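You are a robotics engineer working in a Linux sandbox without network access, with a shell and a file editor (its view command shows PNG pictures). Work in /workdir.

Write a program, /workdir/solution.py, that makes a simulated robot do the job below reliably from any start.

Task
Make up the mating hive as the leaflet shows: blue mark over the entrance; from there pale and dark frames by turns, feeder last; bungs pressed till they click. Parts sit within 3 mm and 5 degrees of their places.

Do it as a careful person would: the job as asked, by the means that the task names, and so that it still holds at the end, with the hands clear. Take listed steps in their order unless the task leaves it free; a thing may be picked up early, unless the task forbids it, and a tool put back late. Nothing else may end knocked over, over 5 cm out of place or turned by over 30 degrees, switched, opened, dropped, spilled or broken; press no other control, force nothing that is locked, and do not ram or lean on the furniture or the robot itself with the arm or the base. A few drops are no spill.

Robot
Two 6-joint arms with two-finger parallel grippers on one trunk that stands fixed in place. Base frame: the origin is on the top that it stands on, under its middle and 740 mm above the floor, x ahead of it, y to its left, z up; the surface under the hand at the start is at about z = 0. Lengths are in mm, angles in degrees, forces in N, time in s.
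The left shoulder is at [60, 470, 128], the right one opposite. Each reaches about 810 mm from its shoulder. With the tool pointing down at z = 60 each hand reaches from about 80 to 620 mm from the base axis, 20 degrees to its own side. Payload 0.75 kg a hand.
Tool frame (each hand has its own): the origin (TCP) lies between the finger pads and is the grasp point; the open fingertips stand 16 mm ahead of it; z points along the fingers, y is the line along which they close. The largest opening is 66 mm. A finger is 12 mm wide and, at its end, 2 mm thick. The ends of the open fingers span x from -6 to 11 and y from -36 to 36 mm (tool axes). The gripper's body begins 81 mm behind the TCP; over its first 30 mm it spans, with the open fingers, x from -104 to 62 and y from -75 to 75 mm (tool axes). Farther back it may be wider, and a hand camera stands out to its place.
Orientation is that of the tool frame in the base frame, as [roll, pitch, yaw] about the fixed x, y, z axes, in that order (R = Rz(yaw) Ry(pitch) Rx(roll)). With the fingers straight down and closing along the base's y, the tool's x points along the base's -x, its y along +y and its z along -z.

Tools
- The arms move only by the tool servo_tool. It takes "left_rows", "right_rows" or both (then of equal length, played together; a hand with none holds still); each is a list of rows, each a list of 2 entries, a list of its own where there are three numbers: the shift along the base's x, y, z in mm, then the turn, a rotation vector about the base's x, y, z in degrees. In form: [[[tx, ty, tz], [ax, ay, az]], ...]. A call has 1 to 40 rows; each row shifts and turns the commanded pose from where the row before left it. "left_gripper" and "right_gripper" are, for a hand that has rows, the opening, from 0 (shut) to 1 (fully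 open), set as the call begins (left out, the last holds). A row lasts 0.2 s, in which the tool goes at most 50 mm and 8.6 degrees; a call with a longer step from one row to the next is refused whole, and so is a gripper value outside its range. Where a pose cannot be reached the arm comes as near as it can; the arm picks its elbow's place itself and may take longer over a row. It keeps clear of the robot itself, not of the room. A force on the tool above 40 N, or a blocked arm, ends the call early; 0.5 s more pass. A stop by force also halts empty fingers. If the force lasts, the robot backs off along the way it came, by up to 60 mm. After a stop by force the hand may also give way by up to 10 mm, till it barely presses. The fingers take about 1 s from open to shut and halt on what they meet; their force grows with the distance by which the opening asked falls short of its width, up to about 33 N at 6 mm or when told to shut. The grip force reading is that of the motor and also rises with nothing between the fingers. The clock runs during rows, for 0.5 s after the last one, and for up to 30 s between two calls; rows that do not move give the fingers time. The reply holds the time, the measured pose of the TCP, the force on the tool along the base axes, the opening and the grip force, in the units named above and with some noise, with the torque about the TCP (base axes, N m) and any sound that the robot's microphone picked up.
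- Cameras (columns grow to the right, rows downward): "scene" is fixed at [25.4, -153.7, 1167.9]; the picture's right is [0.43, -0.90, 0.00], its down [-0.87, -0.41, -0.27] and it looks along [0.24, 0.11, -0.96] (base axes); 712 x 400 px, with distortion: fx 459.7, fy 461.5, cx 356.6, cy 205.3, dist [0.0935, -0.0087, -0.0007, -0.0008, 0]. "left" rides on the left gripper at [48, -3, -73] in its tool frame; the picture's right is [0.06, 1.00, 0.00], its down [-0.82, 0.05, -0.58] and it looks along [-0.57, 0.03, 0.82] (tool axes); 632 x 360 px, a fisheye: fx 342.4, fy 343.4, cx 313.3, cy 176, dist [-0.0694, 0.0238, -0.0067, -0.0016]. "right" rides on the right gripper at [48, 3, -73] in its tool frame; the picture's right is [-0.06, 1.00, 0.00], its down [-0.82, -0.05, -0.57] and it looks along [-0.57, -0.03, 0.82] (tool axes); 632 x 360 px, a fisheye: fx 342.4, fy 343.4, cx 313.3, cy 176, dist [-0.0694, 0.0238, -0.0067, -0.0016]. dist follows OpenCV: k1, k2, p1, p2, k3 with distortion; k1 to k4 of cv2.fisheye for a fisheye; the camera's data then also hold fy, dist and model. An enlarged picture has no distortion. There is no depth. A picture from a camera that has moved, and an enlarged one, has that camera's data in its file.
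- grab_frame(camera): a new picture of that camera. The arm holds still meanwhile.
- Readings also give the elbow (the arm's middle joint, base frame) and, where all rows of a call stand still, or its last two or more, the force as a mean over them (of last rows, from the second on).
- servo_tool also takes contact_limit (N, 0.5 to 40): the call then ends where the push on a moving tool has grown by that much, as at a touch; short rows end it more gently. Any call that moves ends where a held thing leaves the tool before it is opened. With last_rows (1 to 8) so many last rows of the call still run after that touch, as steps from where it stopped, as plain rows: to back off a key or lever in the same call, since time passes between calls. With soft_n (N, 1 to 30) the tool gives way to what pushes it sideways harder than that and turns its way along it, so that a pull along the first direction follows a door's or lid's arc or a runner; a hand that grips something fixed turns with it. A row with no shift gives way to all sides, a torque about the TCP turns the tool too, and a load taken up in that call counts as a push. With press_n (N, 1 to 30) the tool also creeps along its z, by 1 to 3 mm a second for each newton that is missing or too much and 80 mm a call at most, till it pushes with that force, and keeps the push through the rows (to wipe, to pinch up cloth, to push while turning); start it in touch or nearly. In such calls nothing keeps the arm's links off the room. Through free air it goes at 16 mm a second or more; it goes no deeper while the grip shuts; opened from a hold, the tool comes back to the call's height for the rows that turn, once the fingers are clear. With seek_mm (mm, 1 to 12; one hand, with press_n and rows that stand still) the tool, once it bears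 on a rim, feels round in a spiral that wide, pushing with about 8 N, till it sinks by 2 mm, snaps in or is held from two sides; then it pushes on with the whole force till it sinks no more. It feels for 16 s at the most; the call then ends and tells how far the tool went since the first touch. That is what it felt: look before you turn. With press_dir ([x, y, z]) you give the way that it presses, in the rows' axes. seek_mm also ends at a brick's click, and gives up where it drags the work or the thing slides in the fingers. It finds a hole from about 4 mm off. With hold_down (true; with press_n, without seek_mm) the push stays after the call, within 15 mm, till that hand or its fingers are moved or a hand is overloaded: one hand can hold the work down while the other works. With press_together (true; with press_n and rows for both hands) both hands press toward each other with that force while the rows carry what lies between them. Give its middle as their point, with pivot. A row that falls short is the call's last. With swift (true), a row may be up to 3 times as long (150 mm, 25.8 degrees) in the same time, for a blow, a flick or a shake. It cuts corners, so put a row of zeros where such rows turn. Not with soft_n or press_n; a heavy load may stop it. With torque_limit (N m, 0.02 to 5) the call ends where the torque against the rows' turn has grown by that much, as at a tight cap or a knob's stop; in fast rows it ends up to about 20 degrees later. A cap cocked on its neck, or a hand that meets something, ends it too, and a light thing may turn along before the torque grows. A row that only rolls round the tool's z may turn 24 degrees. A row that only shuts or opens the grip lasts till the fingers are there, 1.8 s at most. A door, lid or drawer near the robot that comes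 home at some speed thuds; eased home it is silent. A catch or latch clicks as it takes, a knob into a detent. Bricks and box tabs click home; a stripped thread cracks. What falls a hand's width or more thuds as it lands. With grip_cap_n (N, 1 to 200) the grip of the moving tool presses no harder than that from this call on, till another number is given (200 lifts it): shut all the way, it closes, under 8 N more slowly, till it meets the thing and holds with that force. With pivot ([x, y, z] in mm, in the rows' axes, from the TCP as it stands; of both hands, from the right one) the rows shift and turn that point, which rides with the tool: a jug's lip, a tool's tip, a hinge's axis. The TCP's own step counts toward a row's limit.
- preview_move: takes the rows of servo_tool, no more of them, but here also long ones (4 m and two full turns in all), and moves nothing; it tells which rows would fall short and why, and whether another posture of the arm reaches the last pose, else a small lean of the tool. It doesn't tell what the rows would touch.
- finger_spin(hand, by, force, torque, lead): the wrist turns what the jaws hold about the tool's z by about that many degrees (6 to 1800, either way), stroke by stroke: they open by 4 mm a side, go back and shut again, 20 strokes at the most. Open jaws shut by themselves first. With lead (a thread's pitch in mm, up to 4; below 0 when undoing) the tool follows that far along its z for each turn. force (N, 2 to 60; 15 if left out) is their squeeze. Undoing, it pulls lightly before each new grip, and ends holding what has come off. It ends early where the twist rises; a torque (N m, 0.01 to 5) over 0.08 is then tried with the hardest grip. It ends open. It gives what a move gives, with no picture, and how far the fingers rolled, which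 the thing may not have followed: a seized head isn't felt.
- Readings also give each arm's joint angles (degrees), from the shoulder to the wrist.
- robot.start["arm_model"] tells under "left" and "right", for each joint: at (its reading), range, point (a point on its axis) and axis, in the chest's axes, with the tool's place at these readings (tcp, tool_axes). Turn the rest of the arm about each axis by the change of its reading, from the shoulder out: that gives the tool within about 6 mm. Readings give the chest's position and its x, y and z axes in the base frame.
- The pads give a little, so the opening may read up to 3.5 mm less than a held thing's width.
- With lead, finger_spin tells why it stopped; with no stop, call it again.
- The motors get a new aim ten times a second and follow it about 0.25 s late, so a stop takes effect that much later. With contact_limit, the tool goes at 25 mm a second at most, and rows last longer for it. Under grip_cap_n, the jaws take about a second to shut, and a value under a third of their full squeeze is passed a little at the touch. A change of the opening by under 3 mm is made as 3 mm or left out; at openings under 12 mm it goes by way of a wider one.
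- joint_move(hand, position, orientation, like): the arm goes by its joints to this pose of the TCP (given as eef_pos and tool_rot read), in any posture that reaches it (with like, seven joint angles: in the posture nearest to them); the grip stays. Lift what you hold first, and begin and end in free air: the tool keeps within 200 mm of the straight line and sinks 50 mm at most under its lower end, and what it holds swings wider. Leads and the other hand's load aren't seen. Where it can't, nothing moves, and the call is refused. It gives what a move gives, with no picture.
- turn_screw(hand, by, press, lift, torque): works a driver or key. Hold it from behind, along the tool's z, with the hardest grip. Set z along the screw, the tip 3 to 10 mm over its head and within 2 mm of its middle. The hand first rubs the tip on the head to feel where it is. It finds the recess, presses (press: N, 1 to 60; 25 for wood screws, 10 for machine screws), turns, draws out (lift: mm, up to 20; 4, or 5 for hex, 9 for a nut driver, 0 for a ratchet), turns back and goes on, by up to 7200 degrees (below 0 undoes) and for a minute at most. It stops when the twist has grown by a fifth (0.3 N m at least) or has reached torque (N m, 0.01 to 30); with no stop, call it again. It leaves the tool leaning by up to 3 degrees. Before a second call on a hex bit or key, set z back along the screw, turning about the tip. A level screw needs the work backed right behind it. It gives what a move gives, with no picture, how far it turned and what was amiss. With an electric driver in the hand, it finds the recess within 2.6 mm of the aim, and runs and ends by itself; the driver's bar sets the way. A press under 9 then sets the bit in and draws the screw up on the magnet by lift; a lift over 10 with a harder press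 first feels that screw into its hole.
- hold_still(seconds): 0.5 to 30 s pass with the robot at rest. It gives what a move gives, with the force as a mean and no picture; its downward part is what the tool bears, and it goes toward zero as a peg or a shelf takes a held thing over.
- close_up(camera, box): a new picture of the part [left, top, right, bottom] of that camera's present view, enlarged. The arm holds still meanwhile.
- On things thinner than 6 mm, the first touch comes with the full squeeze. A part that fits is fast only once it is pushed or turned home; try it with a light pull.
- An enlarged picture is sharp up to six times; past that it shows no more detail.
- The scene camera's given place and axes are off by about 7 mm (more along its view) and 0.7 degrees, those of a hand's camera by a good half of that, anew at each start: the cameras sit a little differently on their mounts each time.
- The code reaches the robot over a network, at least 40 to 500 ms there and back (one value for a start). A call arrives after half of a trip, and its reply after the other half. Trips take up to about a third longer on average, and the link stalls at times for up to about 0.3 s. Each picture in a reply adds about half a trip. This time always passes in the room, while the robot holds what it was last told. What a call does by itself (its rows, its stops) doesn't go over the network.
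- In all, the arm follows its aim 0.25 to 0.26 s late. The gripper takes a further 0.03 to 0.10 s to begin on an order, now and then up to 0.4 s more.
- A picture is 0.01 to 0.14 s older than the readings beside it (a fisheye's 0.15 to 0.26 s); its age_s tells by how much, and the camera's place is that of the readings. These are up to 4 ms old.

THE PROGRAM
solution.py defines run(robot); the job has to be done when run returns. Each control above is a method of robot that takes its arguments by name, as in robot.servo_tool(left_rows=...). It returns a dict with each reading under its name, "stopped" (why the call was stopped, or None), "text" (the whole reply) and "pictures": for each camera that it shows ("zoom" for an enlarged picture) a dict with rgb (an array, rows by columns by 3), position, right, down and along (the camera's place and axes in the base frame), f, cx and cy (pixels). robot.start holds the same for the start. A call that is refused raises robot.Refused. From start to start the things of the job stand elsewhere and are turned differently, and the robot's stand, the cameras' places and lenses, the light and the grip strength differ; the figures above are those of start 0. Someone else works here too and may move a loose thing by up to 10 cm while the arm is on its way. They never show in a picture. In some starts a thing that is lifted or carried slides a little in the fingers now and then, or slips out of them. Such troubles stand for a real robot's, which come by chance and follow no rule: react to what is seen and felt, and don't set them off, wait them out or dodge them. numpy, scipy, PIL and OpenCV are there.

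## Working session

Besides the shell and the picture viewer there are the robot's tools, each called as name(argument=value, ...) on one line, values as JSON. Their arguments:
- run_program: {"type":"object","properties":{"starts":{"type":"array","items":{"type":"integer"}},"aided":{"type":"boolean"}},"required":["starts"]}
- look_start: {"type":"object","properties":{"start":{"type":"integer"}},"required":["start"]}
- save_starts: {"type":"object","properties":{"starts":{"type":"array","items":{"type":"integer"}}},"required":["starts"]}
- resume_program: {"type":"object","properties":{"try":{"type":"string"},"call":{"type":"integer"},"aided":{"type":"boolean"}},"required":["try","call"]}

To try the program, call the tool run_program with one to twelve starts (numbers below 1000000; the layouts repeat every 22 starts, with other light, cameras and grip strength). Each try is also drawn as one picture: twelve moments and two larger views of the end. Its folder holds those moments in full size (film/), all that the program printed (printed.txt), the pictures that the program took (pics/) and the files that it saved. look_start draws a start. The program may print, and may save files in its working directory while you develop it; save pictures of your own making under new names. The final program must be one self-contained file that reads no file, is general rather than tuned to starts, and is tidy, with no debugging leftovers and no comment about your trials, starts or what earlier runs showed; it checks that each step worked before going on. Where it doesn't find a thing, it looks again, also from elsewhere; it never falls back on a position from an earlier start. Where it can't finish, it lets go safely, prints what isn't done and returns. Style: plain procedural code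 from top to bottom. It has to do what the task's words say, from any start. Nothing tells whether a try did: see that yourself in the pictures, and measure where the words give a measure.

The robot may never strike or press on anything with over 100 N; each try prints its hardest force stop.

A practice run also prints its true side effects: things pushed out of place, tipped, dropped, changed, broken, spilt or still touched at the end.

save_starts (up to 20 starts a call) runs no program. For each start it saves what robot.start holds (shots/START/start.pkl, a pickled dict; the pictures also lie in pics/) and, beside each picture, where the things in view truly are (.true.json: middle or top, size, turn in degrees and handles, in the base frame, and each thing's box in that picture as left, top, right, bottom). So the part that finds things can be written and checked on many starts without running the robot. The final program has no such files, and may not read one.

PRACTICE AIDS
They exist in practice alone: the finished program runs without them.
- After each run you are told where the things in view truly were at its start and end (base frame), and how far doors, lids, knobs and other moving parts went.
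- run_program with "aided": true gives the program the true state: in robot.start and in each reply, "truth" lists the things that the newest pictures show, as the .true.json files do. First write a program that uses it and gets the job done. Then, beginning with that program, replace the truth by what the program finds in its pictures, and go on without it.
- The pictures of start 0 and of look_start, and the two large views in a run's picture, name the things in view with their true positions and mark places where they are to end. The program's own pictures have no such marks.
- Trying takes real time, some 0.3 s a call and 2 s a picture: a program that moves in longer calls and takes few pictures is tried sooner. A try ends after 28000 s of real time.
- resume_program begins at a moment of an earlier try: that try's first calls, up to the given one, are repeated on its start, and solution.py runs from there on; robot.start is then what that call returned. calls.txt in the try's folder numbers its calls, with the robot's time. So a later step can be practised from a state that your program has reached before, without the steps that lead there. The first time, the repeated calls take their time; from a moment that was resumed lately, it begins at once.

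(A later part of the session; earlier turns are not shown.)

```bash
cd /workdir && cat src/d_vision.py
```

```text
# ---------------------------------------------------------------------------
# Pictures, and the fitting of shapes to their edges.
# ---------------------------------------------------------------------------

# Colours in a picture that is balanced on the board: R - G and G - B as shares of R + G + B,
# the leeway of each, and the R + G + B below which a pixel is too dim.
BOARD_COLOUR = np.array([215, 195, 165])
COLOURS = {"white": (0.005, 0.005, 0.03, 0.04, 600), "pale": (0.025, 0.06, 0.045, 0.07, 620), "brown": (0.11, 0.07, 0.06, 0.045, 250),
           "pink": (0.18, 0.012, 0.11, 0.035, 300), "red": (0.35, 0.025, 0.18, 0.06, 220), "yellow": (0.045, 0.26, 0.07, 0.13, 350),
           "green": (-0.05, 0.08, 0.045, 0.05, 250), "blue": (-0.14, -0.25, 0.16, 0.17, 60)}


def to_pixels(view, points):
    """Pixels of points given in the camera's axes."""
    x, y, z = points[..., 0], points[..., 1], points[..., 2]
    if view["model"] == "fisheye":
        reach = np.maximum(np.hypot(x, y), 1e-9)
        angle = np.minimum(np.arctan2(reach, z), 1.3)
        scale = angle * np.polyval(np.r_[view["dist"][::-1], 1], angle ** 2) / reach
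        x, y = x * scale, y * scale
    else:
        x, y = x / np.maximum(z, 1), y / np.maximum(z, 1)
        if view["model"] == "radial":
            k1, k2, p1, p2, _ = view["dist"]
            r2 = np.minimum(x * x + y * y, 2)
            grow = 1 + k1 * r2 + k2 * r2 * r2
            x, y = x * grow + 2 * p1 * x * y + p2 * (r2 + 2 * x * x), y * grow + p1 * (r2 + 2 * y * y) + 2 * p2 * x * y
    return np.stack([view["f"] * x + view["cx"], view["fy"] * y + view["cy"]], -1)


def to_rays(view, pixels):
    """Unit rays in the camera's axes through pixels."""
    pixels = np.asarray(pixels, float).reshape(-1, 1, 2)
    matrix = np.array([[view["f"], 0, view["cx"]], [0, view["fy"], view["cy"]], [0, 0, 1]])
    if view["model"] == "fisheye":
        flat = cv2.fisheye.undistortPoints(pixels, matrix, np.array(view["dist"], float))
    else:
        flat = cv2.undistortPoints(pixels, matrix, np.array(view["dist"], float))
    return unit(np.c_[flat.reshape(-1, 2), np.ones(len(pixels))])


def make_view(picture):
    """A picture with its lens, the place that the robot gives for its camera, and its colour gradients.

    Its screens are shapes that hide others and have their poses in the camera's axes."""
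    view = {"model": picture.get("model", "plain"), "dist": np.array(picture.get("dist", np.zeros(5))), "f": picture["f"],
            "fy": picture.get("fy", picture["f"]), "cx": picture["cx"], "cy": picture["cy"]}
    axes = Rotation.from_matrix(np.c_[picture["right"], picture["down"], picture["along"]]).as_matrix()
    view["given"] = pose(picture["position"], axes)
    view["rgb"] = cv2.GaussianBlur(picture["rgb"].astype(np.float32), (0, 0), 0.7)
    view["gx"] = cv2.Scharr(view["rgb"], cv2.CV_32F, 1, 0, scale=1 / 32)
    view["gy"] = cv2.Scharr(view["rgb"], cv2.CV_32F, 0, 1, scale=1 / 32)
    view["size"], view["screens"] = np.array(picture["rgb"].shape[1::-1]), []
    view["balance"] = np.float32([1.2, 1.2, 1.2])
    return view


def sample(image, pixels):
    flat = pixels.reshape(-1, 2).astype(np.float32)
    padded = np.zeros((-(-len(flat) // 1000) * 1000 or 1000, 2), np.float32)
    padded[:len(flat)] = flat
    values = cv2.remap(image, padded.reshape(-1, 1000, 2), None, cv2.INTER_LINEAR, borderMode=cv2.BORDER_CONSTANT)
    return values.reshape((-1,) + image.shape[2:])[:len(flat)].reshape(pixels.shape[:-1] + image.shape[2:])


def in_frame(view, pixels, margin=3):
    return ((pixels >= margin) & (pixels <= view["size"] - 1 - margin)).all(-1)


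def tint(view, colour):
    """How like one of the COLOURS each pixel is, from 0 to 1."""
    redness, yellowness, red_leeway, yellow_leeway, bright = COLOURS[colour]
    red, green, blue = np.moveaxis(view["rgb"] * view["balance"], -1, 0)
    total = red + green + blue + 1
    off = (((red - green) / total - redness) / red_leeway) ** 2 + (((green - blue) / total - yellowness) / yellow_leeway) ** 2
    return (np.minimum(total / bright, 1) ** 3 / (1 + off ** 2)).astype(np.float32)


def hidden(eye, points, things):
    """Which points are screened from the eye by any of the things, each a shape and its pose."""
    out = np.zeros(len(points), bool)
    for form, at in things if len(points) else ():
        back = inverse(at)
        start, end = carry(back, points), carry(back, eye)
        run = end - start
        start = start + 0.5 * unit(run)
        with np.errstate(divide="ignore", invalid="ignore"):
            a, b = (form["low"] - start) / run, (form["high"] - start) / run
            near = np.flatnonzero(~out & (np.maximum(np.minimum(a, b).max(1), 0) < np.minimum(np.maximum(a, b).min(1), 1)))
            normals, offsets = form["planes"][..., :3].reshape(-1, 3), form["planes"][..., 3].ravel()
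            height = (start[near] @ normals.T + offsets + 0.05).reshape(len(near), len(form["planes"]), 6)
            rate = (run[near] @ normals.T + 1e-9).reshape(height.shape)
            cross = -height / rate
        enter = np.maximum(np.where(rate < 0, cross, -np.inf).max(2), 0)
        leave = np.minimum(np.where(rate > 0, cross, np.inf).min(2), 1)
        out[near] = (enter < leave).any(1)
    return out


def in_sight(view, camera, points, screens):
    """The pixels of points, and which of them the picture shows."""
    local = carry(inverse(camera), points)
    pixels = to_pixels(view, local)
    shown = (local[:, 2] > 20) & in_frame(view, pixels)
    shown[shown] = ~hidden(camera[:3, 3], points[shown], screens + [(form, camera @ at) for form, at in view["screens"]])
    return pixels, shown


def outline(view, camera, form, at, screens):
    """The points and directions, in the shape's own axes, of its edges that this picture can show."""
    points, ways = form["points"], form["ways"]
    eye = carry(inverse(at), camera[:3, 3])
    for radius, z0, z1 in form["drums"]:
        side = np.arccos(min(radius / max(np.hypot(eye[0], eye[1]), 1e-6), 1))
        for angle in np.arctan2(eye[1], eye[0]) + np.array([side, -side]) if side > 0.5 else ():
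            heights = np.linspace(z0, z1, 7)[1:-1]
            points = np.r_[points, np.c_[np.full(5, radius * np.cos(angle)), np.full(5, radius * np.sin(angle)), heights]]
            ways = np.r_[ways, np.tile([0, 0, 1.0], (5, 1))]
    kept = (np.abs((unit(points - eye) * ways).sum(1)) < 0.95) & in_sight(view, camera, carry(at, points), [(form, at)] + screens)[1]
    return points[kept], ways[kept]


def traces(view, seen_from, points, ways):
    """Where edge points fall in the picture, and the edges' normals there."""
    local = carry(seen_from, points)
    pixels = to_pixels(view, local)
    tangents = unit(to_pixels(view, local + 0.5 * ways @ seen_from[:3, :3].T) - pixels)
    return pixels, tangents[:, ::-1] * [1, -1]


def find_edges(view, pixels, normals, reach):
    """For each point, the three best edges of like direction across it: their offsets in pixels and their merits."""
    steps = np.arange(-reach - 1, reach + 2)
    tangents = normals[:, ::-1] * [1, -1]
    grid = pixels[:, None] + steps[:, None] * normals[:, None]
    gx, gy = (sum(sample(view[key], grid + side * tangents[:, None]) for side in (-1.5, 0, 1.5)) / 3 for key in ("gx", "gy"))
    across = np.linalg.norm(gx * normals[:, None, :1] + gy * normals[:, None, 1:], axis=2)
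    along = np.linalg.norm(gx * tangents[:, None, :1] + gy * tangents[:, None, 1:], axis=2)
    before, middle, after = across[:, :-2], across[:, 1:-1], across[:, 2:]
    strength = np.maximum(middle - 2.0 * along[:, 1:-1] - 1.0, 0)
    merit = np.where((middle > before) & (middle >= after) & in_frame(view, grid[:, 1:-1], 2), strength / (strength + 4), 0)
    offsets = steps[1:-1] + 0.5 * (before - after) / np.minimum(before - 2 * middle + after, -1e-6)
    best = np.argsort(-merit * np.exp(-0.5 * (steps[1:-1] / reach) ** 2), axis=1)[:, :3]
    return np.clip(np.take_along_axis(offsets, best, 1), -reach - 1, reach + 1), np.take_along_axis(merit, best, 1)


def doubt_of(at, shift, turn, pivot=None):
    """A doubt is six twists by which a pose may be off: here, mm along and degrees about the axes of a pivot."""
    pivot = pose(at[:3, 3]) if pivot is None else pivot
    axes = pivot[:3, :3]
    return np.block([[axes, np.cross(axes.T, at[:3, 3] - pivot[:3, 3]).T], [np.zeros((3, 3)), axes]]) * spread(shift, turn)


def item(at, doubt=None, form=None, seen=True):
    """A camera or a thing in a fit: its pose, its doubt (None: fixed), its shape, and whether its edges count."""
    return {"at": at, "guess": at, "doubt": doubt, "form": form, "seen": seen and form is not None}


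def screens_for(items, name):
    return [(other["form"], other["at"]) for key, other in items.items() if key != name and other["form"] is not None]


def slopes(view, camera, at, points, normals):
    """For each edge point: its place, and how many pixels it moves across its edge for a millimetre along each base axis."""
    places = carry(at, points)
    local = carry(inverse(camera), places)
    moved = to_pixels(view, local[:, None] + 0.1 * camera[:3, :3]) - to_pixels(view, local)[:, None]
    return places, 10 * (moved * normals[:, None]).sum(2)


def fit(shots, items, reaches=(10, 6, 4, 3)):
    """Moves the items so that their edges meet those in the shots, each a view and the name of its camera.

    Each item then holds its new pose, its covariance, and the share of its edges that was found ("score")."""
    free = [name for name, thing in items.items() if thing["doubt"] is not None]
    slot = {name: slice(6 * i, 6 * i + 6) for i, name in enumerate(free)}
    firmness = np.linalg.inv(block_diag(*[items[name]["doubt"] @ items[name]["doubt"].T for name in free]))
    for round_number, reach in enumerate(reaches):
        if round_number % 2 == 0:
            edges = [(view, camera, name, outline(view, items[camera]["at"], thing["form"], thing["at"], screens_for(items, name)))
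                     for view, camera in shots for name, thing in items.items() if thing["seen"]]
        rows, offsets, merits, owners = [np.zeros((0, len(firmness)))], [np.zeros((0, 3))], [np.zeros((0, 3))], []
        for view, camera, name, (points, ways) in edges:
            if len(points):
                pixels, normals = traces(view, inverse(items[camera]["at"]) @ items[name]["at"], points, ways)
                places, slope = slopes(view, items[camera]["at"], items[name]["at"], points, normals)
                row = np.zeros((len(points), len(firmness)))
                for key, sign in ((name, 1), (camera, -1)):
                    if key in slot:
                        row[:, slot[key]] = sign * np.c_[slope, np.cross(places - items[key]["at"][:3, 3], slope)]
                offset, merit = find_edges(view, pixels, normals, reach)
                rows, offsets, merits = rows + [row], offsets + [offset], merits + [merit]
                owners += [(name, camera)] * len(points)
        rows, offsets, merits = np.concatenate(rows), np.concatenate(offsets), np.concatenate(merits)
        pull = np.concatenate([twist_to(items[name]["guess"], items[name]["at"]) for name in free])
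        step = np.zeros(len(firmness))
        for width in np.geomspace(reach / 2, max(reach / 4, 0.8), 5):
            likeness = merits * np.exp(-0.5 * ((offsets - (rows @ step)[:, None]) / width) ** 2)
            weights = likeness / (likeness.sum(1, keepdims=True) + 0.25) / (width ** 2 + 1.5)
            normal = (rows.T * weights.sum(1)) @ rows + firmness
            step = np.linalg.solve(normal, rows.T @ (weights * offsets).sum(1) + firmness @ pull)
        for name in free:
            items[name]["at"] = nudged(items[name]["at"], step[slot[name]])
    found = (merits * np.exp(-0.5 * (offsets - (rows @ step)[:, None]) ** 2)).max(1)
    covariance = np.linalg.inv(normal)
    for name, thing in items.items():
        own = np.array([name in owner for owner in owners], bool)
        thing["count"], thing["score"] = int(own.sum()), found[own].sum() / max(own.sum(), 1)
        thing["covariance"] = covariance[slot[name], slot[name]] if name in slot else np.zeros((6, 6))
    return found.sum() - 0.2 * len(found) - 0.5 * (pull - step) @ firmness @ (pull - step)


def edge_distances(view):
    """For eight edge directions, each pixel's distance to the nearest edge of that direction."""
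    if "distances" not in view:
        gx, gy = view["gx"], view["gy"]
        xx, yy, xy = (gx * gx).sum(2), (gy * gy).sum(2), (gx * gy).sum(2)
        angle = 0.5 * np.arctan2(cv2.blur(2 * xy, (3, 3)), cv2.blur(xx - yy, (3, 3)))
        size = np.sqrt(xx + yy) * 8
        ridge = cv2.Canny((size * np.cos(angle)).astype(np.int16), (size * np.sin(angle)).astype(np.int16), 30, 50, L2gradient=True) > 0
        turn = angle / np.pi * 8
        view["distances"] = np.stack([cv2.distanceTransform((~(ridge & (np.abs((turn - k + 4) % 8 - 4) < 0.9))).astype(np.uint8), cv2.DIST_L2, 3)
                                      for k in range(8)])
        view["nearness"] = {}
    return view["distances"]


def nearness(view, width):
    """Like edge_distances, as a reward that is the smaller the more such edges there are all around."""
    distances = edge_distances(view)
    if width not in view["nearness"]:
        near = np.exp(-0.5 * (distances / width) ** 2)
        view["nearness"][width] = np.stack([layer - 0.7 * cv2.blur(layer, (12 * width + 9,) * 2) for layer in near])
    return view["nearness"][width]


def rewards(view, seen_from, points, ways, layers):
    """The mean reward of edge points for each of many poses in the camera's axes."""
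    turns = seen_from[:, :3, :3].transpose(0, 2, 1).astype(np.float32)
    local = points.astype(np.float32) @ turns + seen_from[:, None, :3, 3].astype(np.float32)
    pixels = to_pixels(view, local)
    tangents = to_pixels(view, local + ways.astype(np.float32) @ turns) - pixels
    layer = np.rint(np.arctan2(tangents[..., 1], tangents[..., 0]) / np.pi * 8 + 4).astype(int) % 8
    column, row = np.clip(np.rint(pixels), 0, view["size"] - 1).astype(int).transpose(2, 0, 1)
    return (layers[layer, row, column] * (in_frame(view, pixels) & (local[..., 2] > 20))).mean(1)


def search(shots, items, name, tries=2500, keep=4):
    """The likeliest poses of one item (a camera or a thing) within its doubt, by a coarse match of edges."""
    random = np.random.default_rng(0)
    mover = items[name]
    groups = []
    for view, camera in shots:
        for key, thing in items.items():
            if thing["seen"] and name in (key, camera):
                points, ways = outline(view, items[camera]["at"], thing["form"], thing["at"], screens_for(items, key))
                if len(points):
                    groups.append((view, camera, key, points, ways))
    total = sum(len(group[3]) for group in groups)
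    if total < 8:
        return [mover["at"]]

    def judge(draws, width, budget):
        moved, value, stride = many_nudged(mover["at"], draws @ mover["doubt"].T), 0, max(1, total // budget)
        for view, camera, key, points, ways in groups:
            seen_from = np.linalg.inv(moved) @ items[key]["at"] if camera == name else inverse(items[camera]["at"]) @ moved
            value = value + rewards(view, seen_from, points[::stride], ways[::stride], nearness(view, width)) * len(points) / total
        return value - 0.003 * (draws ** 2).sum(1)

    draws = random.normal(size=(tries, 6))
    draws[0] = 0
    draws = draws[np.argsort(-judge(draws, 6, 120))[:20]]
    for width, scale in ((6, 0.25), (3, 0.15), (3, 0.1), (3, 0.06), (2, 0.04)):
        trials = draws[:, None] + random.normal(size=(len(draws), 40, 6)) * scale * random.random((1, 40, 1)) * 1.5
        trials[:, 0] = draws
        values = judge(trials.reshape(-1, 6), width, 200).reshape(len(draws), 40)
        draws = trials[np.arange(len(draws)), values.argmax(1)]
    chosen = []
    for draw in draws[np.argsort(-values.max(1))]:
        if len(chosen) < keep and all(np.linalg.norm(draw - other) > 0.3 for other in chosen):
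            chosen.append(draw)
    return list(many_nudged(mover["at"], np.array(chosen) @ mover["doubt"].T))


def best_fit(shots, items, name, starts, reaches=(8, 5, 3)):
    """Fits from each of several poses of one item, and keeps the best outcome."""
    outcomes = []
    for start in starts:
        trial = {key: dict(thing) for key, thing in items.items()}
        trial[name]["at"] = start
        outcomes.append((fit(shots, trial, reaches), trial))
    value, trial = max(outcomes, key=lambda outcome: outcome[0])
    for key in items:
        items[key].update(trial[key])
    return value
```

```bash
cd /workdir && cat src/e_parts.py src/f_motion.py
```

```text
# ---------------------------------------------------------------------------
# The kit. A part's origin is under the middle of its footprint, and its -x end is the entrance's.
# ---------------------------------------------------------------------------

RACK_Y, RACK_SLOTS, HIVE_SLOTS = -175.0, np.arange(-126, 127, 42.0), np.arange(-78, 79, 26.0)

BOARD = shape([box(-160, 160, -440, 440, 0, 9)] + [side + (0, RACK_Y, 0) for side in mirrored([box(-145, 145, 53, 63, 9, 73.5)], "y")], pitch=7)
FLOOR = shape([box(-119, 119, -65, 65, 0, 12), box(107, 119, -53, 53, 12, 26)] + mirrored(
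    [box(-94, 119, 53, 65, 12, 26), box(-93.5, -88.5, 41, 53, 12, 21)]
    + [box(x - 6.1, x + 6.1, 40.3, 52.5, 12, 30.8) for x in (-68.3, 100.3)]
    + [box(x - 6.1, x + 6.1, 40.3, 52.5, 30.8, 37, 2.4) for x in (-68.3, 100.3)], "y"))
BLOCK = shape([box(-6, 6, -52, 52, 7, 14)] + mirrored([box(-6, 6, 12, 52, 0, 7)], "y"), pitch=2.5)
BODY = shape(mirrored([box(91, 103, -65, 65, 0, 100)], "x") + mirrored(
    [box(-91, 91, 53, 65, 0, 73), box(-91, 91, 60, 65, 73, 100)]
    + [box(x + 9.7, x + 16.3, 53, 60, 73, 82.5, 1.5) for x in HIVE_SLOTS[:-1]], "y"))
FRAME = shape([box(-9, 9, -59, 59, 61, 69.5), box(-5.8, 5.8, -15.8, 15.8, 69.5, 85), box(-6.5, 6.5, -48, 48, 0, 61)], pitch=4)
COVER = shape([box(-103, 103, -65, 65, 7, 13)] + mirrored([box(95, 103, -65, 65, 13, 35)], "x") + mirrored([box(-95, 95, 57, 65, 13, 35)], "y"),
              rings=[(62, 0, 13, 11.7), (-40, 0, 13, 7.8)])
ROOF = shape([box(-111.5, 111.5, -73.5, 73.5, 0, 25, 0.8), box(-44.5, 44.5, -9.5, 9.5, 25, 46)])
BIG_BUNG = shape([], drums=[(11.5, 0, 6), (15.8, 6, 21.6)])
SMALL_BUNG = shape([], drums=[(7.5, 0, 6), (11.8, 6, 21.6)])

# What the hands keep clear of besides: the table, the leaflet behind the board, the camera's mast and the arms' feet.
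TABLE = shape([box(-400, 1000, -900, 900, -50, 0)], pitch=900)
LEAFLET_ROOM = shape([box(172, 420, -330, 330, 0, 275, (95, 95, 0, 0))], pitch=25)
MAST = shape([box(-60, 90, -75, 75, 0, 30), box(-30, 70, -45, 45, 30, 700)], pitch=25)
ARM_FOOT = shape([], drums=[(104, 0, 30), (80, 30, 100), (60, 100, 170)])

# The arm's links, each in its own axes.
UPPER_ARM_LINK = shape([box(-30, 30, -35, 35, 0, 300), box(0, 90, -40, 40, 265, 335)], pitch=20)
FOREARM_LINK = shape([box(-30, 30, -35, 35, 0, 300)], pitch=20)
PALM = shape([box(-26, 40, -76, 76, -106, -80), box(20, 72, -16, 16, -102, -80), box(-105, -20, -25, 25, -145, -100),
              box(-40, 40, -40, 40, -235, -106)], pitch=10)
FINGERTIP = np.array([1.2, 0, 18.6])


@cache
def fingers(width):
    """Both fingers, this far open."""
    y = width / 2
    return shape(mirrored([box(-16, 15, y, y + 16, -18, 18.6, (12, 8.6, 0, 14.4)), box(-28, 28, y, y + 27, -50, -18, (12, 13, 0, 11)),
                           box(-28, 28, y, y + 27, -80, -50)], "y"), pitch=4)


def finger_outline():
    """The edges by which the fully open fingers stand out in their own camera's picture."""
    corners = np.array(mirrored([box(-15.65, 14.1, 35.95, 48.9, -18.4, 18.65, (11.75, 7.95, -2.9, 14.3))], "y"))
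    starts, ends = corners[:, [0, 2, 4]].reshape(-1, 1, 3), corners[:, [4, 6, 5]].reshape(-1, 1, 3)
    points = starts + np.linspace(0.05, 0.95, 14)[:, None] * (ends - starts)
    speck = shape([box(-1, 1, -1, 1, -200, -199)])
    return dict(speck, points=points.reshape(-1, 3), ways=np.broadcast_to(unit(ends - starts), points.shape).reshape(-1, 3))


def pinches(width, points, turn, leans, bite, cost=0.0):
    """Ways to hold a part: the hand's pose in the part's axes, the width between the fingers, and a cost."""
    turns = [turn @ hand_turn(0, lean) for lean in leans]
    return [(pose(point - way @ (FINGERTIP - (0, 0, bite)), way), width, cost) for point in np.array(points, float) for way in turns]


def kind(form, grasps, likenesses, rests, lift, mouth, rolls=()):
    """A kind of part. It looks the same in so many turns about z, and rests in these turns. lift frees it from its place,
    and mouth is the height over its seat at which it may first touch. Close to a wall it may be taken askew by the rolls."""
    middle, alike = (form["low"] + form["high"]) / 2, [pose(turn=spin("z", 360 * i / likenesses)) for i in range(likenesses)]
    askew = [like @ pose(middle + (0, 0, abs(roll) / 10), spin("y", roll)) @ pose(-middle) for roll in rolls for like in alike]
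    return SimpleNamespace(form=form, grasps=grasps, lift=lift, mouth=mouth, rests=rests, middle=middle,
                           likenesses=np.array(alike), takings=np.array(alike + askew))


UPRIGHT, ACROSS, BACK = np.eye(3), spin("z", 90), spin("z", 180)
LEANS, ALL_ROUND = np.arange(-45, 46, 5), np.r_[np.arange(-180, 180, 10), -135, -45, 45, 135]
KINDS = {
    "floor": kind(FLOOR, [], 1, [UPRIGHT], 0, 0),
    "block": kind(BLOCK, pinches(12, [(0, 0, 8)], ACROSS, ALL_ROUND, 4.5) + pinches(12, [(0, -25, 8), (0, 25, 8)], ACROSS, ALL_ROUND, 4.5, 1.5)
                  + pinches(14, [(0, -25, 7), (0, 25, 7)], spin("y", 90) @ ACROSS, ALL_ROUND, 3.5, 1.5),
                  2, [UPRIGHT, spin("x", 90), spin("y", 90), spin("y", -90), spin("x", 180)], 40, 16, (-25, -20, -10, 10, 20, 25)),
    "body": kind(BODY, sum((pinches(5, [(0, -62.5, 92), (0, 62.5, 92)], turn, LEANS, 11) + pinches(12, [(-97, 0, 85), (97, 0, 85)], turn @ ACROSS, LEANS, 15, 1.5)
                            for turn in (UPRIGHT, BACK)), []), 1, [UPRIGHT], 25, 11),
    "frame": kind(FRAME, pinches(31.6, [(0, 0, 79)], UPRIGHT, np.arange(-135, 136, 5), 5), 2, [UPRIGHT, spin("y", 90), spin("y", -90)], 97, 27),
    "cover": kind(COVER, sum((pinches(8, [(0, -61, 26)], turn, LEANS, 8) + pinches(8, [(0, 61, 26)], turn, LEANS, 8)
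                              + pinches(8, [(-99, 0, 26), (99, 0, 26)], turn @ ACROSS, LEANS, 8, 1.0) for turn in (UPRIGHT, BACK)), []), 1, [UPRIGHT], 22, 8),
    "big bung": kind(BIG_BUNG, pinches(32, [(0, 0, 16)], UPRIGHT, ALL_ROUND, 4.5) + pinches(32, [(0, 0, 11.5)], UPRIGHT, ALL_ROUND, 3, 1.5), 12, [UPRIGHT, spin("y", 90), spin("y", 180)], 30, 8),
    "small bung": kind(SMALL_BUNG, pinches(24, [(0, 0, 16)], UPRIGHT, ALL_ROUND, 4.5) + pinches(24, [(0, 0, 11.5)], UPRIGHT, ALL_ROUND, 3, 1.5), 12, [UPRIGHT, spin("y", 90), spin("y", 180)], 30, 8),
    "roof": kind(ROOF, pinches(19, [(0, 0, 37)], UPRIGHT, LEANS, 8), 2, [UPRIGHT], 28, 15),
}

# The leaflet's steps in their order: each part's kind and colour, what it sits on, and where.
STEPS = {
    "entrance block": ("block", "pale", "floor", (-80.5, 0, 12)),
    "body": ("body", "white", "floor", (16, 0, 26.5)),
    "feeder": ("frame", "pink", "body", (HIVE_SLOTS[6], 0, 12)),
    **{f"dark frame {i + 1}": ("frame", "brown", "body", (x, 0, 12)) for i, x in enumerate(HIVE_SLOTS[1:6:2])},
    **{f"pale frame {i + 1}": ("frame", "pale", "body", (x, 0, 12)) for i, x in enumerate(HIVE_SLOTS[0:6:2])},
    "inner cover": ("cover", "pale", "body", (0, 0, 93)),
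    "yellow bung": ("small bung", "yellow", "inner cover", (-40, 0, 7)),
    "red bung": ("big bung", "red", "inner cover", (62, 0, 7)),
    "roof": ("roof", "white", "inner cover", (0, 0, 22)),
}


# ---------------------------------------------------------------------------
# Moving. Friction stops each joint short of its order, so the order leads the joint
# by an amount that is learnt for each of its two directions.
# ---------------------------------------------------------------------------

FULL_OPENING = 66.0
FRICTION_LEADS = ((-0.17, -2.1, -0.75, -0.2, -0.35, -0.2), (0.17, -0.1, 0.15, 0.2, 0.2, 0.2))
STIFFNESS = np.array([170, 225, 370, 67, 110, 30]) * 1000 * DEG ** 2


class Mishap(Exception):
    """A step did not go as planned; the parts have to be looked at again."""


def read_tool(reply, hand):
    return pose(reply[hand + "_eef_pos"], Rotation.from_euler("xyz", reply[hand + "_tool_rot"], degrees=True).as_matrix())


def take_readings(job, reply):
    """Notes both arms' joints, refined by the finer reading of the tool's pose, the openings, and any click."""
    job.clicked |= any(sound in str(reply.get("heard")) for sound in ("snap", "click"))
    for hand, arm in job.arms.items():
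        joints = np.delete(np.array(reply[hand + "_joint angles"], float), 2)
        tool, grain = chain(hand, joints)[-1], spread(0.1, 0.1)
        slopes = jacobian(hand, joints, tool[:3, 3]) / grain[:, None]
        arm.joints = joints + np.linalg.solve(slopes.T @ slopes + 100 * np.eye(6), slopes.T @ (twist_to(read_tool(reply, hand), tool) / grain))
        arm.width = reply[hand + "_gripper_width"]
    return reply


def new_arm(hand):
    return SimpleNamespace(hand=hand, joints=None, order=None, lead=np.array(FRICTION_LEADS),
                           width=FULL_OPENING, errors=np.zeros(18), covariance=np.diag(ERROR_DOUBT ** 2), sightings=[],
                           given_mount=None, mount=None, lens=None, held=None, grip=None, held_width=None)


def sync_order(job, arm):
    """Gives the arm a known order where it stands, which rows alone can't do."""
    order = arm.joints + np.mean(FRICTION_LEADS, 0)
    at = chain(arm.hand, order)[-1]
    angles = Rotation.from_matrix(at[:3, :3]).as_euler("xyz", degrees=True)
    take_readings(job, job.robot.joint_move(hand=arm.hand, position=list(at[:3, 3]), orientation=list(angles), like=list(np.insert(order, 2, 0))))
    arm.order, arm.lead = order, np.array(FRICTION_LEADS)


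def send(job, arm, orders, **options):
    """Plays joint orders as rows of servo_tool, and returns the last reply."""
    tools = [chain(arm.hand, order)[-1] for order in [arm.order, *orders]]
    rows = []
    for twist in map(twist_to, tools[1:], tools):
        parts = int(max(np.linalg.norm(twist[:3]) / 48, np.linalg.norm(twist[3:]) / DEG / 8.3)) + 1
        rows += [[list(twist[:3] / parts), list(twist[3:] / DEG / parts)]] * parts
    for first in range(0, len(rows), 40):
        reply = take_readings(job, job.robot.servo_tool(**{arm.hand + "_rows": rows[first:first + 40]}, **options))
        if reply["stopped"]:
            arm.order = arm.joints
            raise Mishap(f"the {arm.hand} arm was stopped: {reply['stopped']}")
    arm.order = orders[-1]
    return reply


def set_opening(job, arm, width):
    return send(job, arm, [arm.order], **{arm.hand + "_gripper": width / FULL_OPENING})


def drive(job, arm, path, pace=30.0, free=True, **options):
    """Follows a path of joints from rest to rest, at up to pace mm a row. In free air it also learns the leads."""
    path = np.array(path)
    tools = [chain(arm.hand, joints)[-1] for joints in path]
    lengths = np.cumsum([0] + [max(np.multiply(gap(a, b), (1, 5))) + 1e-6 for a, b in zip(tools, tools[1:])])
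    share = np.linspace(0, 1, int(1.6 * lengths[-1] / pace) + 3)
    steps = np.stack([np.interp(lengths[-1] * (1 - np.cos(np.pi * share)) / 2, lengths, column) for column in path.T], 1)
    moving, onward = np.ptp(path, axis=0) > 0.04, np.diff(steps, axis=0) > 0
    leads = np.where(moving, np.where(onward, arm.lead[1], arm.lead[0]), arm.order - path[0])
    reply = send(job, arm, steps + np.r_[leads[:1], leads], **options)
    for joint in np.flatnonzero(moving & free):
        side = int(onward[-1, joint])
        change = 0.8 * (arm.order[joint] - arm.joints[joint] - arm.lead[side, joint])
        arm.lead[side, joint] += change
        arm.lead[1 - side, joint] += change * 0.7 * (lengths[-1] > 20)
    return reply


def glide(job, arm, goal, pace=12.0, free=True):
    """Moves the hand along a straight line."""
    start = hand_at(arm)
    shares = np.linspace(0, 1, int(max(np.multiply(gap(goal, start), (1, 4))) / 10) + 2)
    path, spare = joints_to(arm, many_nudged(start, shares[:, None] * twist_to(goal, start)))
    if spare[1:].min() < -4 or np.abs(np.diff(path, axis=0)).max() > 30:
        raise Mishap(f"the {arm.hand} arm can't reach along its line")
    return drive(job, arm, path, pace, free)


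def settle(job, arm, goal, point=FINGERTIP, within=(0.6, 0.6, 1.5), free=True):
    """Corrects the hand's pose until a point that rides with it is near enough to where it should be."""
    for _ in range(5):
        at = hand_at(arm)
        if (np.abs(carry(at, point) - carry(goal, point)) < within).all() and gap(at, goal)[1] < 0.6:
            break
        glide(job, arm, goal, 8, free)


def bear_down(job, arm, point, forces):
    """Pushes straight down at a point with each force in turn, to just past a click. Each joint is ordered as far on as it yields."""
    per_newton = -jacobian(arm.hand, arm.joints + arm.errors[6:12], point)[2] / STIFFNESS
    ease = arm.joints + arm.lead.mean(0) + np.clip(20 * per_newton, -1, 1) * np.ptp(arm.lead, axis=0) / 2
    since_click = 0
    for force in forces:
        reply = send(job, arm, np.linspace(arm.order, ease + force * per_newton, 3)[1:])
        since_click += job.clicked
        if since_click > 1 or reply[arm.hand + "_force"][2] > 34:
            break


def relax(job, arm):
    send(job, arm, np.linspace(arm.order, arm.joints + arm.lead.mean(0), 3)[1:])
```

```bash
cd /workdir && cat src/g_plan.py src/h_look.py
```

```text
# ---------------------------------------------------------------------------
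# Planning: clear routes, places to look from, and which hand holds a part how.
# ---------------------------------------------------------------------------

APPROACH = 55.0
CRUISING_HEIGHT = 140.0
REST_JOINTS, PARKED_JOINTS = np.array([[5.0, -15, 85, 0, 100, 0], [-35, -15, 85, 0, 100, 0]])


def known(job, but=()):
    return [(thing.form, thing.at) for name, thing in job.things.items() if name not in but]


def obstacles(job, but=()):
    fixed = [(TABLE, np.eye(4)), (MAST, np.eye(4))]
    fixed += [(ARM_FOOT, base_error(arm) @ pose(shoulder(hand) * (1, 1, 0))) for hand, arm in job.arms.items()]
    if "board" in job.things:
        fixed.append((LEAFLET_ROOM, job.things["board"].at))
    return fixed + known(job, but)


def hand_shapes(arm, at, width=None):
    held = [(arm.held.form, at @ arm.grip)] if arm.held else []
    return [(fingers(round(arm.width if width is None else width)), at), (PALM, at)] + held


def arm_shapes(arm, joints=None):
    """The upper arm, the forearm, the hand and what it holds."""
    joints = arm.joints if joints is None else joints
    links = chain(arm.hand, joints + arm.errors[6:12])
    return [(UPPER_ARM_LINK, links[1]), (FOREARM_LINK, links[2])] + hand_shapes(arm, hand_at(arm, joints))


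def room_around(job, arm, joints, enough=20.0):
    """How far the arm is from the things, and, with a wider berth, from the other arm."""
    shapes = arm_shapes(arm, joints)
    things = apart(shapes[1:], obstacles(job, but=[arm.held.name] if arm.held else []), enough)
    return min(things, apart(shapes, arm_shapes(job.arms[OTHER[arm.hand]]), enough + 25) - 25)


def raised(arm, joints, height):
    """The joints for the hand that much higher, drawn toward the shoulder as far as the reach asks."""
    at = shifted(hand_at(arm, joints), (0, 0, height))
    inward = unit((shoulder(arm.hand) - carry(at, (0, 0, -WRIST_TO_TCP))) * (1, 1, 0))
    options, spare = joints_to(arm, np.array([shifted(at, inward * by) for by in range(0, 200, 20)]))
    return options[np.argmax(spare > 8)] if (spare > 8).any() else joints


def route(job, arm, goal):
    """Corners in joint space by which the arm gets to the goal without coming near anything. An empty hand keeps above all loose things."""
    start, random = arm.joints, np.random.default_rng(len(arm.sightings))
    ends = [(hand_at(arm, joints), room_around(job, arm, joints)) for joints in (start, goal)]
    strays = np.linspace(start, goal, 200) + random.normal(size=(200, 6)) * (20, 15, 25, 20, 20, 40) - (0, 10, 10, 0, 0, 0)
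    strays = np.clip(strays, (-100, -60, 25, -100, 25, -165), (130, 60, 150, 100, 115, 165))
    corners = [start, goal] + [raised(arm, joints, height) for joints in (start, (start + goal) / 2, goal) for height in (50, 100, 170)]
    corners = np.array(corners + [joints for joints in strays if hand_at(arm, joints)[2, 2] < -0.6])
    lengths = np.abs(corners[:, None] - corners) @ (9, 9, 6, 3, 4, 2)

    def roomy(joints):
        at = hand_at(arm, joints)
        high = at[2, 3] >= min([CRUISING_HEIGHT] + [end[2, 3] - 10 + 0.5 * np.linalg.norm((at - end)[:2, 3]) for end, _ in ends])
        return (high or arm.held) and room_around(job, arm, joints) >= min([20] + [room - 1.5 + 0.12 * sum(gap(at, end)) for end, room in ends])

    @cache
    def clear(a, b):
        between = np.linspace(corners[a], corners[b], int(lengths[a, b] / 25) + 2)[1:]
        return all(map(roomy, random.permutation(between)))

    costs = lengths + 300
    for _ in range(600):
        totals, onward = dijkstra(costs, indices=1, return_predecessors=True)
        if np.isinf(totals[0]):
            break
        path = [0]
        while path[-1] != 1:
            path.append(onward[path[-1]])
        blocked = next((leg for leg in [*zip(path, path), *zip(path, path[1:])] if not clear(*leg)), None)
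        if not blocked:
            return corners[path]
        a, b = blocked if blocked[0] != blocked[1] else (blocked[0], slice(None))
        costs[a, b] = costs[b, a] = np.inf
    raise Mishap(f"the {arm.hand} arm has no clear way")


def viewpoint(job, arm, sights, avoid=(), across=None):
    """The joints from which the arm's camera best sees these shapes, clear of the shapes to avoid and not along the line across."""
    target = carry(sights[0][1], (sights[0][0]["low"] + sights[0][0]["high"]) / 2)
    hands = []
    for heading, lean, distance in product(range(0, 360, 20), (-25, -10, 5, 20), (220, 280, 350)):
        turn = hand_turn(heading, lean)
        hands.append(pose(target - turn @ carry(arm.mount, (0, 0, distance)), turn))
    options, spare = joints_to(arm, np.array(hands))
    screens = obstacles(job, but=[name for name, thing in job.things.items() if any(thing.at is at for _, at in sights)])
    best = (-np.inf, None)
    for joints in [arm.joints, *options[spare > 12]]:
        shapes, camera = arm_shapes(arm, joints), hand_at(arm, joints) @ arm.mount
        offset = carry(inverse(camera), target)
        value = -np.linalg.norm(offset) / 700 - np.hypot(*offset[:2]) / 300 - np.abs(joints - arm.joints).sum() / 2500
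        value += 0.1 * (joints is arm.joints) - (0 if across is None else 0.4 * (camera[:3, 2] @ across) ** 2)
        if value + 0.6 > best[0] and apart(shapes[1:], screens + list(sights), 45) > 40 and apart(shapes, avoid, 70) > 65:
            seen = [len(outline(arm.lens, camera, form, at, screens + list(avoid[:4]))[0]) / len(form["points"]) for form, at in sights]
            best = max(best, (value + min(np.mean(seen), 0.6), joints), key=lambda choice: choice[0])
    return best[1]


def resting_places(job, thing, origin):
    """Poses in which a part can be set down on the way, to be taken up again differently."""
    board, others = job.things["board"].at, obstacles(job, but=[thing.name, "board"])[1:]
    if thing.form is FRAME:
        return [board @ pose((x, RACK_Y, 12.5)) for x in RACK_SLOTS]
    spots = []
    for x, y in [*product(range(-260, 101, 40), range(-400, 401, 40)), carry(inverse(board) @ origin, thing.kind.middle)[:2]]:
        inside = min(160 - abs(x), 440 - abs(y))
        spot = carry(board, (x, y, 9 if inside > 0 else 0))
        if abs(inside) > 35 and spot[0] > 150:
            free = apart([(SMALL_BUNG, pose(spot))], others + [(BOARD, shifted(board, (0, 0, -20)))], 150)
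            spots.append((free - 0.15 * np.linalg.norm(spot - thing.at[:3, 3]), spot))
    chosen = [spots[-1][1]]
    for _, spot in sorted(spots, key=lambda choice: -choice[0]):
        if len(chosen) < 5 and all(np.linalg.norm(spot - other) > 90 for other in chosen[1:]):
            chosen.append(spot)
    rests = thing.kind.rests[:2]
    return [rest_on(thing.kind, spot, spin("z", yaw) @ rest) for spot in chosen for rest in rests for yaw in range(0, 360, 30)]


def rest_on(part, spot, turn):
    """The pose of a part so turned, with its middle over the spot."""
    return pose(spot - (turn @ part.middle) * (1, 1, 0) - (0, 0, (part.form["corners"] @ turn[2]).min()), turn)


def hold_costs(arm, hands, lift):
    """A quick cost for each pose of the hand, which is infinite out of reach or in the table."""
    backed, lifted = hands.copy(), hands.copy()
    backed[..., :3, 3] -= APPROACH * hands[..., :3, 2]
    lifted[..., 2, 3] += lift
    (joints, spare), (upper, spare_lifted) = joints_to(arm, hands), joints_to(arm, lifted)
    spare = np.minimum.reduce([spare, spare_lifted, joints_to(arm, backed)[1]])
    lowest = (hands[..., 2, :3] @ PALM["corners"].T).min(-1) + hands[..., 2, 3]
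    lean, look = (np.arccos(np.clip(-hands[..., 2, :3] @ way, -1, 1)) / DEG for way in ((0, 0, 1), arm.mount[:3, 2]))
    cost = 25 / (np.maximum(spare, 0) + 2) + (lean / 45) ** 2 + (look / 80) ** 2 + 30 * hands[..., 2, 1] ** 2 + (joints[..., 5] / 200) ** 2
    return np.where((spare > 2) & (lowest > 3) & (lean < 62) & (np.abs(upper - joints).max(-1) < 60), cost, np.inf)


def opening_for(width):
    return min(width + 12, FULL_OPENING)


def meets_itself(job, arm, at):
    """Whether the robot would refuse this pose for being too near its own foot."""
    if np.linalg.norm((at[:3, 3] - shoulder(arm.hand))[:2]) > 270:
        return False
    path = np.r_[np.linspace(arm.order, REST_JOINTS, 3), np.linspace(REST_JOINTS, joints_to(arm, shifted(at, (0, 0, -5)))[0], 5)[1:]]
    tools = [chain(arm.hand, joints)[-1] for joints in path]
    rows = [[list(twist[:3]), list(twist[3:] / DEG)] for twist in map(twist_to, tools[1:], tools)]
    return "no clear posture" in job.robot.preview_move(**{arm.hand + "_rows": rows})["text"]


def crowding(job, arm, thing, place, at, width, in_hand=False):
    """The cost of the hand's nearness to other things while it holds a part there; infinite where it would touch them."""
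    others, backed = obstacles(job, but=[thing.name]) + ([] if in_hand else [(thing.form, place)]), at @ pose((0, 0, -APPROACH))
    tips = 2 * in_hand + min(apart([(fingers(round(opening_for(width))), at @ pose((0, 0, -back)))], others, 4) for back in (0, 12, 30))
    if tips < 1:
        return np.inf
    palm = 2 * in_hand + apart([(PALM, at), (PALM, backed), (fingers(FULL_OPENING), backed)], others, 20)
    return np.inf if palm < 3 or meets_itself(job, arm, at) else 1.5 / tips + 6 / (palm - 1)


def plan_move(job, thing, goal):
    """The first move of the cheapest way to get a part to its goal: the arm, its grasp and width, and where it sets the part down."""
    part, arms = thing.kind, list(job.arms.values())
    holder = next((arm for arm in arms if arm.held is thing), None)
    grasps = part.grasps + ([(inverse(holder.grip), holder.width, 0)] if holder else [])
    held_as, widths, extras = (np.array(column) for column in zip(*grasps))
    in_hand = (arms.index(holder) + 1) * len(grasps) - 1 if holder else None
    origin = thing.home if holder else thing.at
    extras = np.tile(extras, 2) + 4 * np.array([thing.setbacks.count(hold) for hold in range(2 * len(grasps))])
    for most_moves in (1, 4):
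        places = [origin, goal] + (resting_places(job, thing, origin) if most_moves > 1 else [])
        poses = [place @ (part.likenesses if index or holder else part.takings) for index, place in enumerate(places)]
        table = [np.concatenate([hold_costs(arm, alike @ held_as[:, None], part.lift) for arm in arms]) for alike in poses]
        for index, place in enumerate(places[2:], 2):
            if apart([(thing.form, shifted(place, (0, 0, 9)))], obstacles(job, but=[thing.name]), 9) < (0 if thing.form is FRAME else 8):
                table[index][:] = np.inf
        best, checked = np.array([costs.min(1) for costs in table]), set()
        for _ in range(3000):
            steps = cheapest_moves(best, extras, most_moves, in_hand)
            steps = [(place, hold, table[place][hold].argmin()) for place, hold in steps]
            hands = [poses[place][like] @ held_as[hold % len(grasps)] for place, hold, like in steps]
            unchecked = [(step, at) for step, at in zip(steps, hands) if step not in checked]
            if not unchecked:
                break
            (place, hold, like), at = unchecked[0]
            table[place][hold, like] += crowding(job, arms[hold // len(grasps)], thing, places[place], at, widths[hold % len(grasps)], hold == in_hand)
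            best[place, hold] = table[place][hold].min()
            checked.add((place, hold, like))
        if steps and not unchecked:
            down = 0 if holder else 1
            place, hold, like = steps[down]
            return SimpleNamespace(arm=arms[hold // len(grasps)], width=widths[hold % len(grasps)], grasp=inverse(thing.at) @ hands[0],
                                   like_grasp=held_as[hold % len(grasps)], place=poses[place][like], hand=hands[down], hold=hold, last=place == 1)
    raise Mishap(f"no hand can bring the {thing.name} to its place")


def cheapest_moves(costs, extras, most_moves, first_hold):
    """The places and holds, in turn taking up and setting down, that lead from place 0 (or from a hold) to place 1."""
    at_place, trail, outcomes = np.where(np.arange(len(costs)) == 0, 0, np.inf), [], []
    for move in range(most_moves):
        taking = at_place[:, None] + costs
        holding = taking.min(0) + extras + 10
        if move == 0 and first_hold is not None:
            holding = np.where(np.arange(len(holding)) == first_hold, 0, np.inf)
        at_place = (holding + costs).min(1)
        trail.append((taking.argmin(0), (holding + costs).argmin(1)))
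        outcomes.append(at_place[1])
    steps, place = [], 1
    for sources, holds in reversed(trail[:np.argmin(outcomes) + 1] if np.isfinite(min(outcomes)) else []):
        steps = [(sources[holds[place]], holds[place]), (place, holds[place])] + steps
        place = sources[holds[place]]
    return steps[first_hold is not None:]


# ---------------------------------------------------------------------------
# Looking with the hands' cameras.
# ---------------------------------------------------------------------------

def travel(job, arm, goal):
    """Brings the arm to these joints by a clear route; an empty hand opens on the way."""
    for corner in route(job, arm, goal)[1:]:
        opening = {arm.hand + "_gripper": 1.0} if (corner == goal).all() and not arm.held else {}
        if np.abs(corner - arm.joints).max() > 0.5 or (opening and arm.width < FULL_OPENING - 2):
            drive(job, arm, np.linspace(arm.joints, corner, 12), 28 if arm.held else 42, **opening)


def screen_arms(job, view, camera):
    """Notes in a view where the arms stand in its way."""
    shapes = []
    for arm in job.arms.values():
        shapes += arm_shapes(arm)[2:3] if arm is view["arm"] else arm_shapes(arm)[:4]
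    view["screens"] = [(form, inverse(camera) @ at) for form, at in shapes]
    return view


def hand_view(job, arm, close=False):
    """A new picture from a hand's camera, of its whole view or enlarged about the middle."""
    if close:
        half = int(0.4 * arm.lens["f"])
        x, y = int(arm.lens["cx"]), int(arm.lens["cy"])
        picture = job.robot.close_up(camera=arm.hand, box=[x - half, y - half, x + half, y + half])["pictures"]["zoom"]
    else:
        picture = job.robot.grab_frame(camera=arm.hand)["pictures"][arm.hand]
    return screen_arms(job, dict(make_view(picture), arm=arm, joints=arm.joints), hand_at(arm) @ arm.mount)


def find_mount(arm, views):
    """Finds where the camera sits on its hand, from the open fingers in its pictures."""
    items = {"fingers": item(np.eye(4), None, finger_outline()), "camera": item(arm.given_mount, doubt_of(arm.given_mount, 3, 0.5))}
    shots = [(dict(view, screens=[]), "camera") for view in views]
    best_fit(shots, items, "camera", search(shots, items, "camera"), (8, 5, 3, 3))
    arm.mount = items["camera"]["at"]
    arm.lens = dict(views[0], screens=[(fingers(FULL_OPENING), inverse(arm.mount))])
    return items["camera"]


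def camera_item(job, view):
    if view["arm"] is None:
        return item(job.scene_camera, doubt_of(job.scene_camera, 2, 0.2))
    camera, slopes = error_slopes(view["arm"], view["joints"])
    return item(camera, np.linalg.cholesky(2 * slopes @ view["arm"].covariance @ slopes.T + np.diag(spread(1.2, 0.35) ** 2)))


def look(job, views, thing=None, doubt=None):
    """Finds the cameras, named by their numbers, from the firm things and then the thing itself, and notes the sightings."""
    items = {name: item(other.at, None, other.form, other.firm) for name, other in job.things.items()}
    shots = [(view, number) for number, view in enumerate(views)]
    for view, number in shots:
        items[number] = camera_item(job, view)
        fit([(view, number)], items, (8, 5, 3))
        if view["arm"] and items[number]["count"] > 60 and (len(view["arm"].sightings) < 3 or items[number]["score"] < 0.3):
            best_fit([(view, number)], items, number, [items[number]["at"]] + search([(view, number)], items, number, 4000))
    if thing:
        items[thing.name] = item(thing.at, doubt, thing.form)
        best_fit(shots, items, thing.name, [thing.at] + search(shots, items, thing.name, keep=3))
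    fit(shots, items, (3, 2))
    for view, number in shots:
        if view["arm"] and items[number]["count"] > 60 and items[number]["score"] > 0.3:
            earlier = [sighting for sighting in view["arm"].sightings if sighting[0] is not view["joints"]]
            view["arm"].sightings = earlier + [(view["joints"], items[number]["at"], items[number]["covariance"])]
            learn_errors(view["arm"])
    return items


def found(result):
    return result["count"] > 20 and result["score"] > 0.3


def examine(job, views, thing, shift, turn):
    """Finds a resting thing that is within about shift mm and turn degrees of where it is believed to be."""
    middle = pose(carry(thing.at, (thing.form["low"] + thing.form["high"]) / 2))
    result = look(job, views, thing, doubt_of(thing.at, shift, turn, middle))[thing.name]
    if found(result):
        thing.at = result["at"]
    return found(result)


def examine_held(job, arm, watcher):
    """Finds how the held part sits in the fingers."""
    thing, views = arm.held, [hand_view(job, arm)] + ([hand_view(job, watcher, close=True)] if watcher else [])
    for scale in (1, 3):
        thing.at = hand_at(arm) @ arm.grip
        doubt = doubt_of(thing.at, np.multiply((2.5, 1.5, 2.5), scale), np.multiply((3, 4, 3), scale), hand_at(arm) @ pose(FINGERTIP))
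        result = look(job, views, thing, doubt)[thing.name]
        if found(result):
            thing.at, arm.grip = result["at"], inverse(hand_at(arm)) @ result["at"]
            break
    return found(result)


def views_of(job, arm, targets, count):
    """New views of these places from a hand's camera, in postures as unlike as can be."""
    hands = []
    for target, heading, lean, distance in product(targets, range(0, 360, 20), (-35, -20, -5, 10), (260, 320, 380)):
        turn = hand_turn(heading, lean)
        hands.append(pose(target - turn @ carry(arm.mount, (0, 0, distance)), turn))
    options, spare = joints_to(arm, np.array(hands))
    options = options[(spare > 15) & (np.abs(options[:, 5]) < 130) & (np.array(hands)[:, 2, 3] > CRUISING_HEIGHT + 20)]
    options = np.array([joints for joints in options if room_around(job, arm, joints, 55) > 50]).reshape(-1, 6)
    distances = -np.abs(options - REST_JOINTS).sum(1)
    for number in range(min(count, len(options))):
        joints = options[distances.argmax()]
        travel(job, arm, joints)
        yield hand_view(job, arm)
        distances = np.minimum(distances if number else np.inf, np.linalg.norm((options - joints) * (2, 2, 2, 1, 1, 0.4), axis=1))


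def calibrate(job):
    """Lets each hand look at the board from several sides, to learn where its camera sits and how its arm errs."""
    for arm in job.arms.values():
        views = [arm.lens]
        for view in views_of(job, arm, carry(job.things["board"].at, [(-30, -80, 30), (-30, 0, 30)]), 9):
            views.append(view)
            if len(views) < 4:
                find_mount(arm, views)
            examine(job, [view], job.things["floor"], (1, 1, 0.2), (0.1, 0.1, 0.5))
            if len(arm.sightings) == 5:
                break
        if len(arm.sightings) < 2:
            raise Mishap(f"the {arm.hand} camera can't make out the board")
        travel(job, arm, REST_JOINTS)
```

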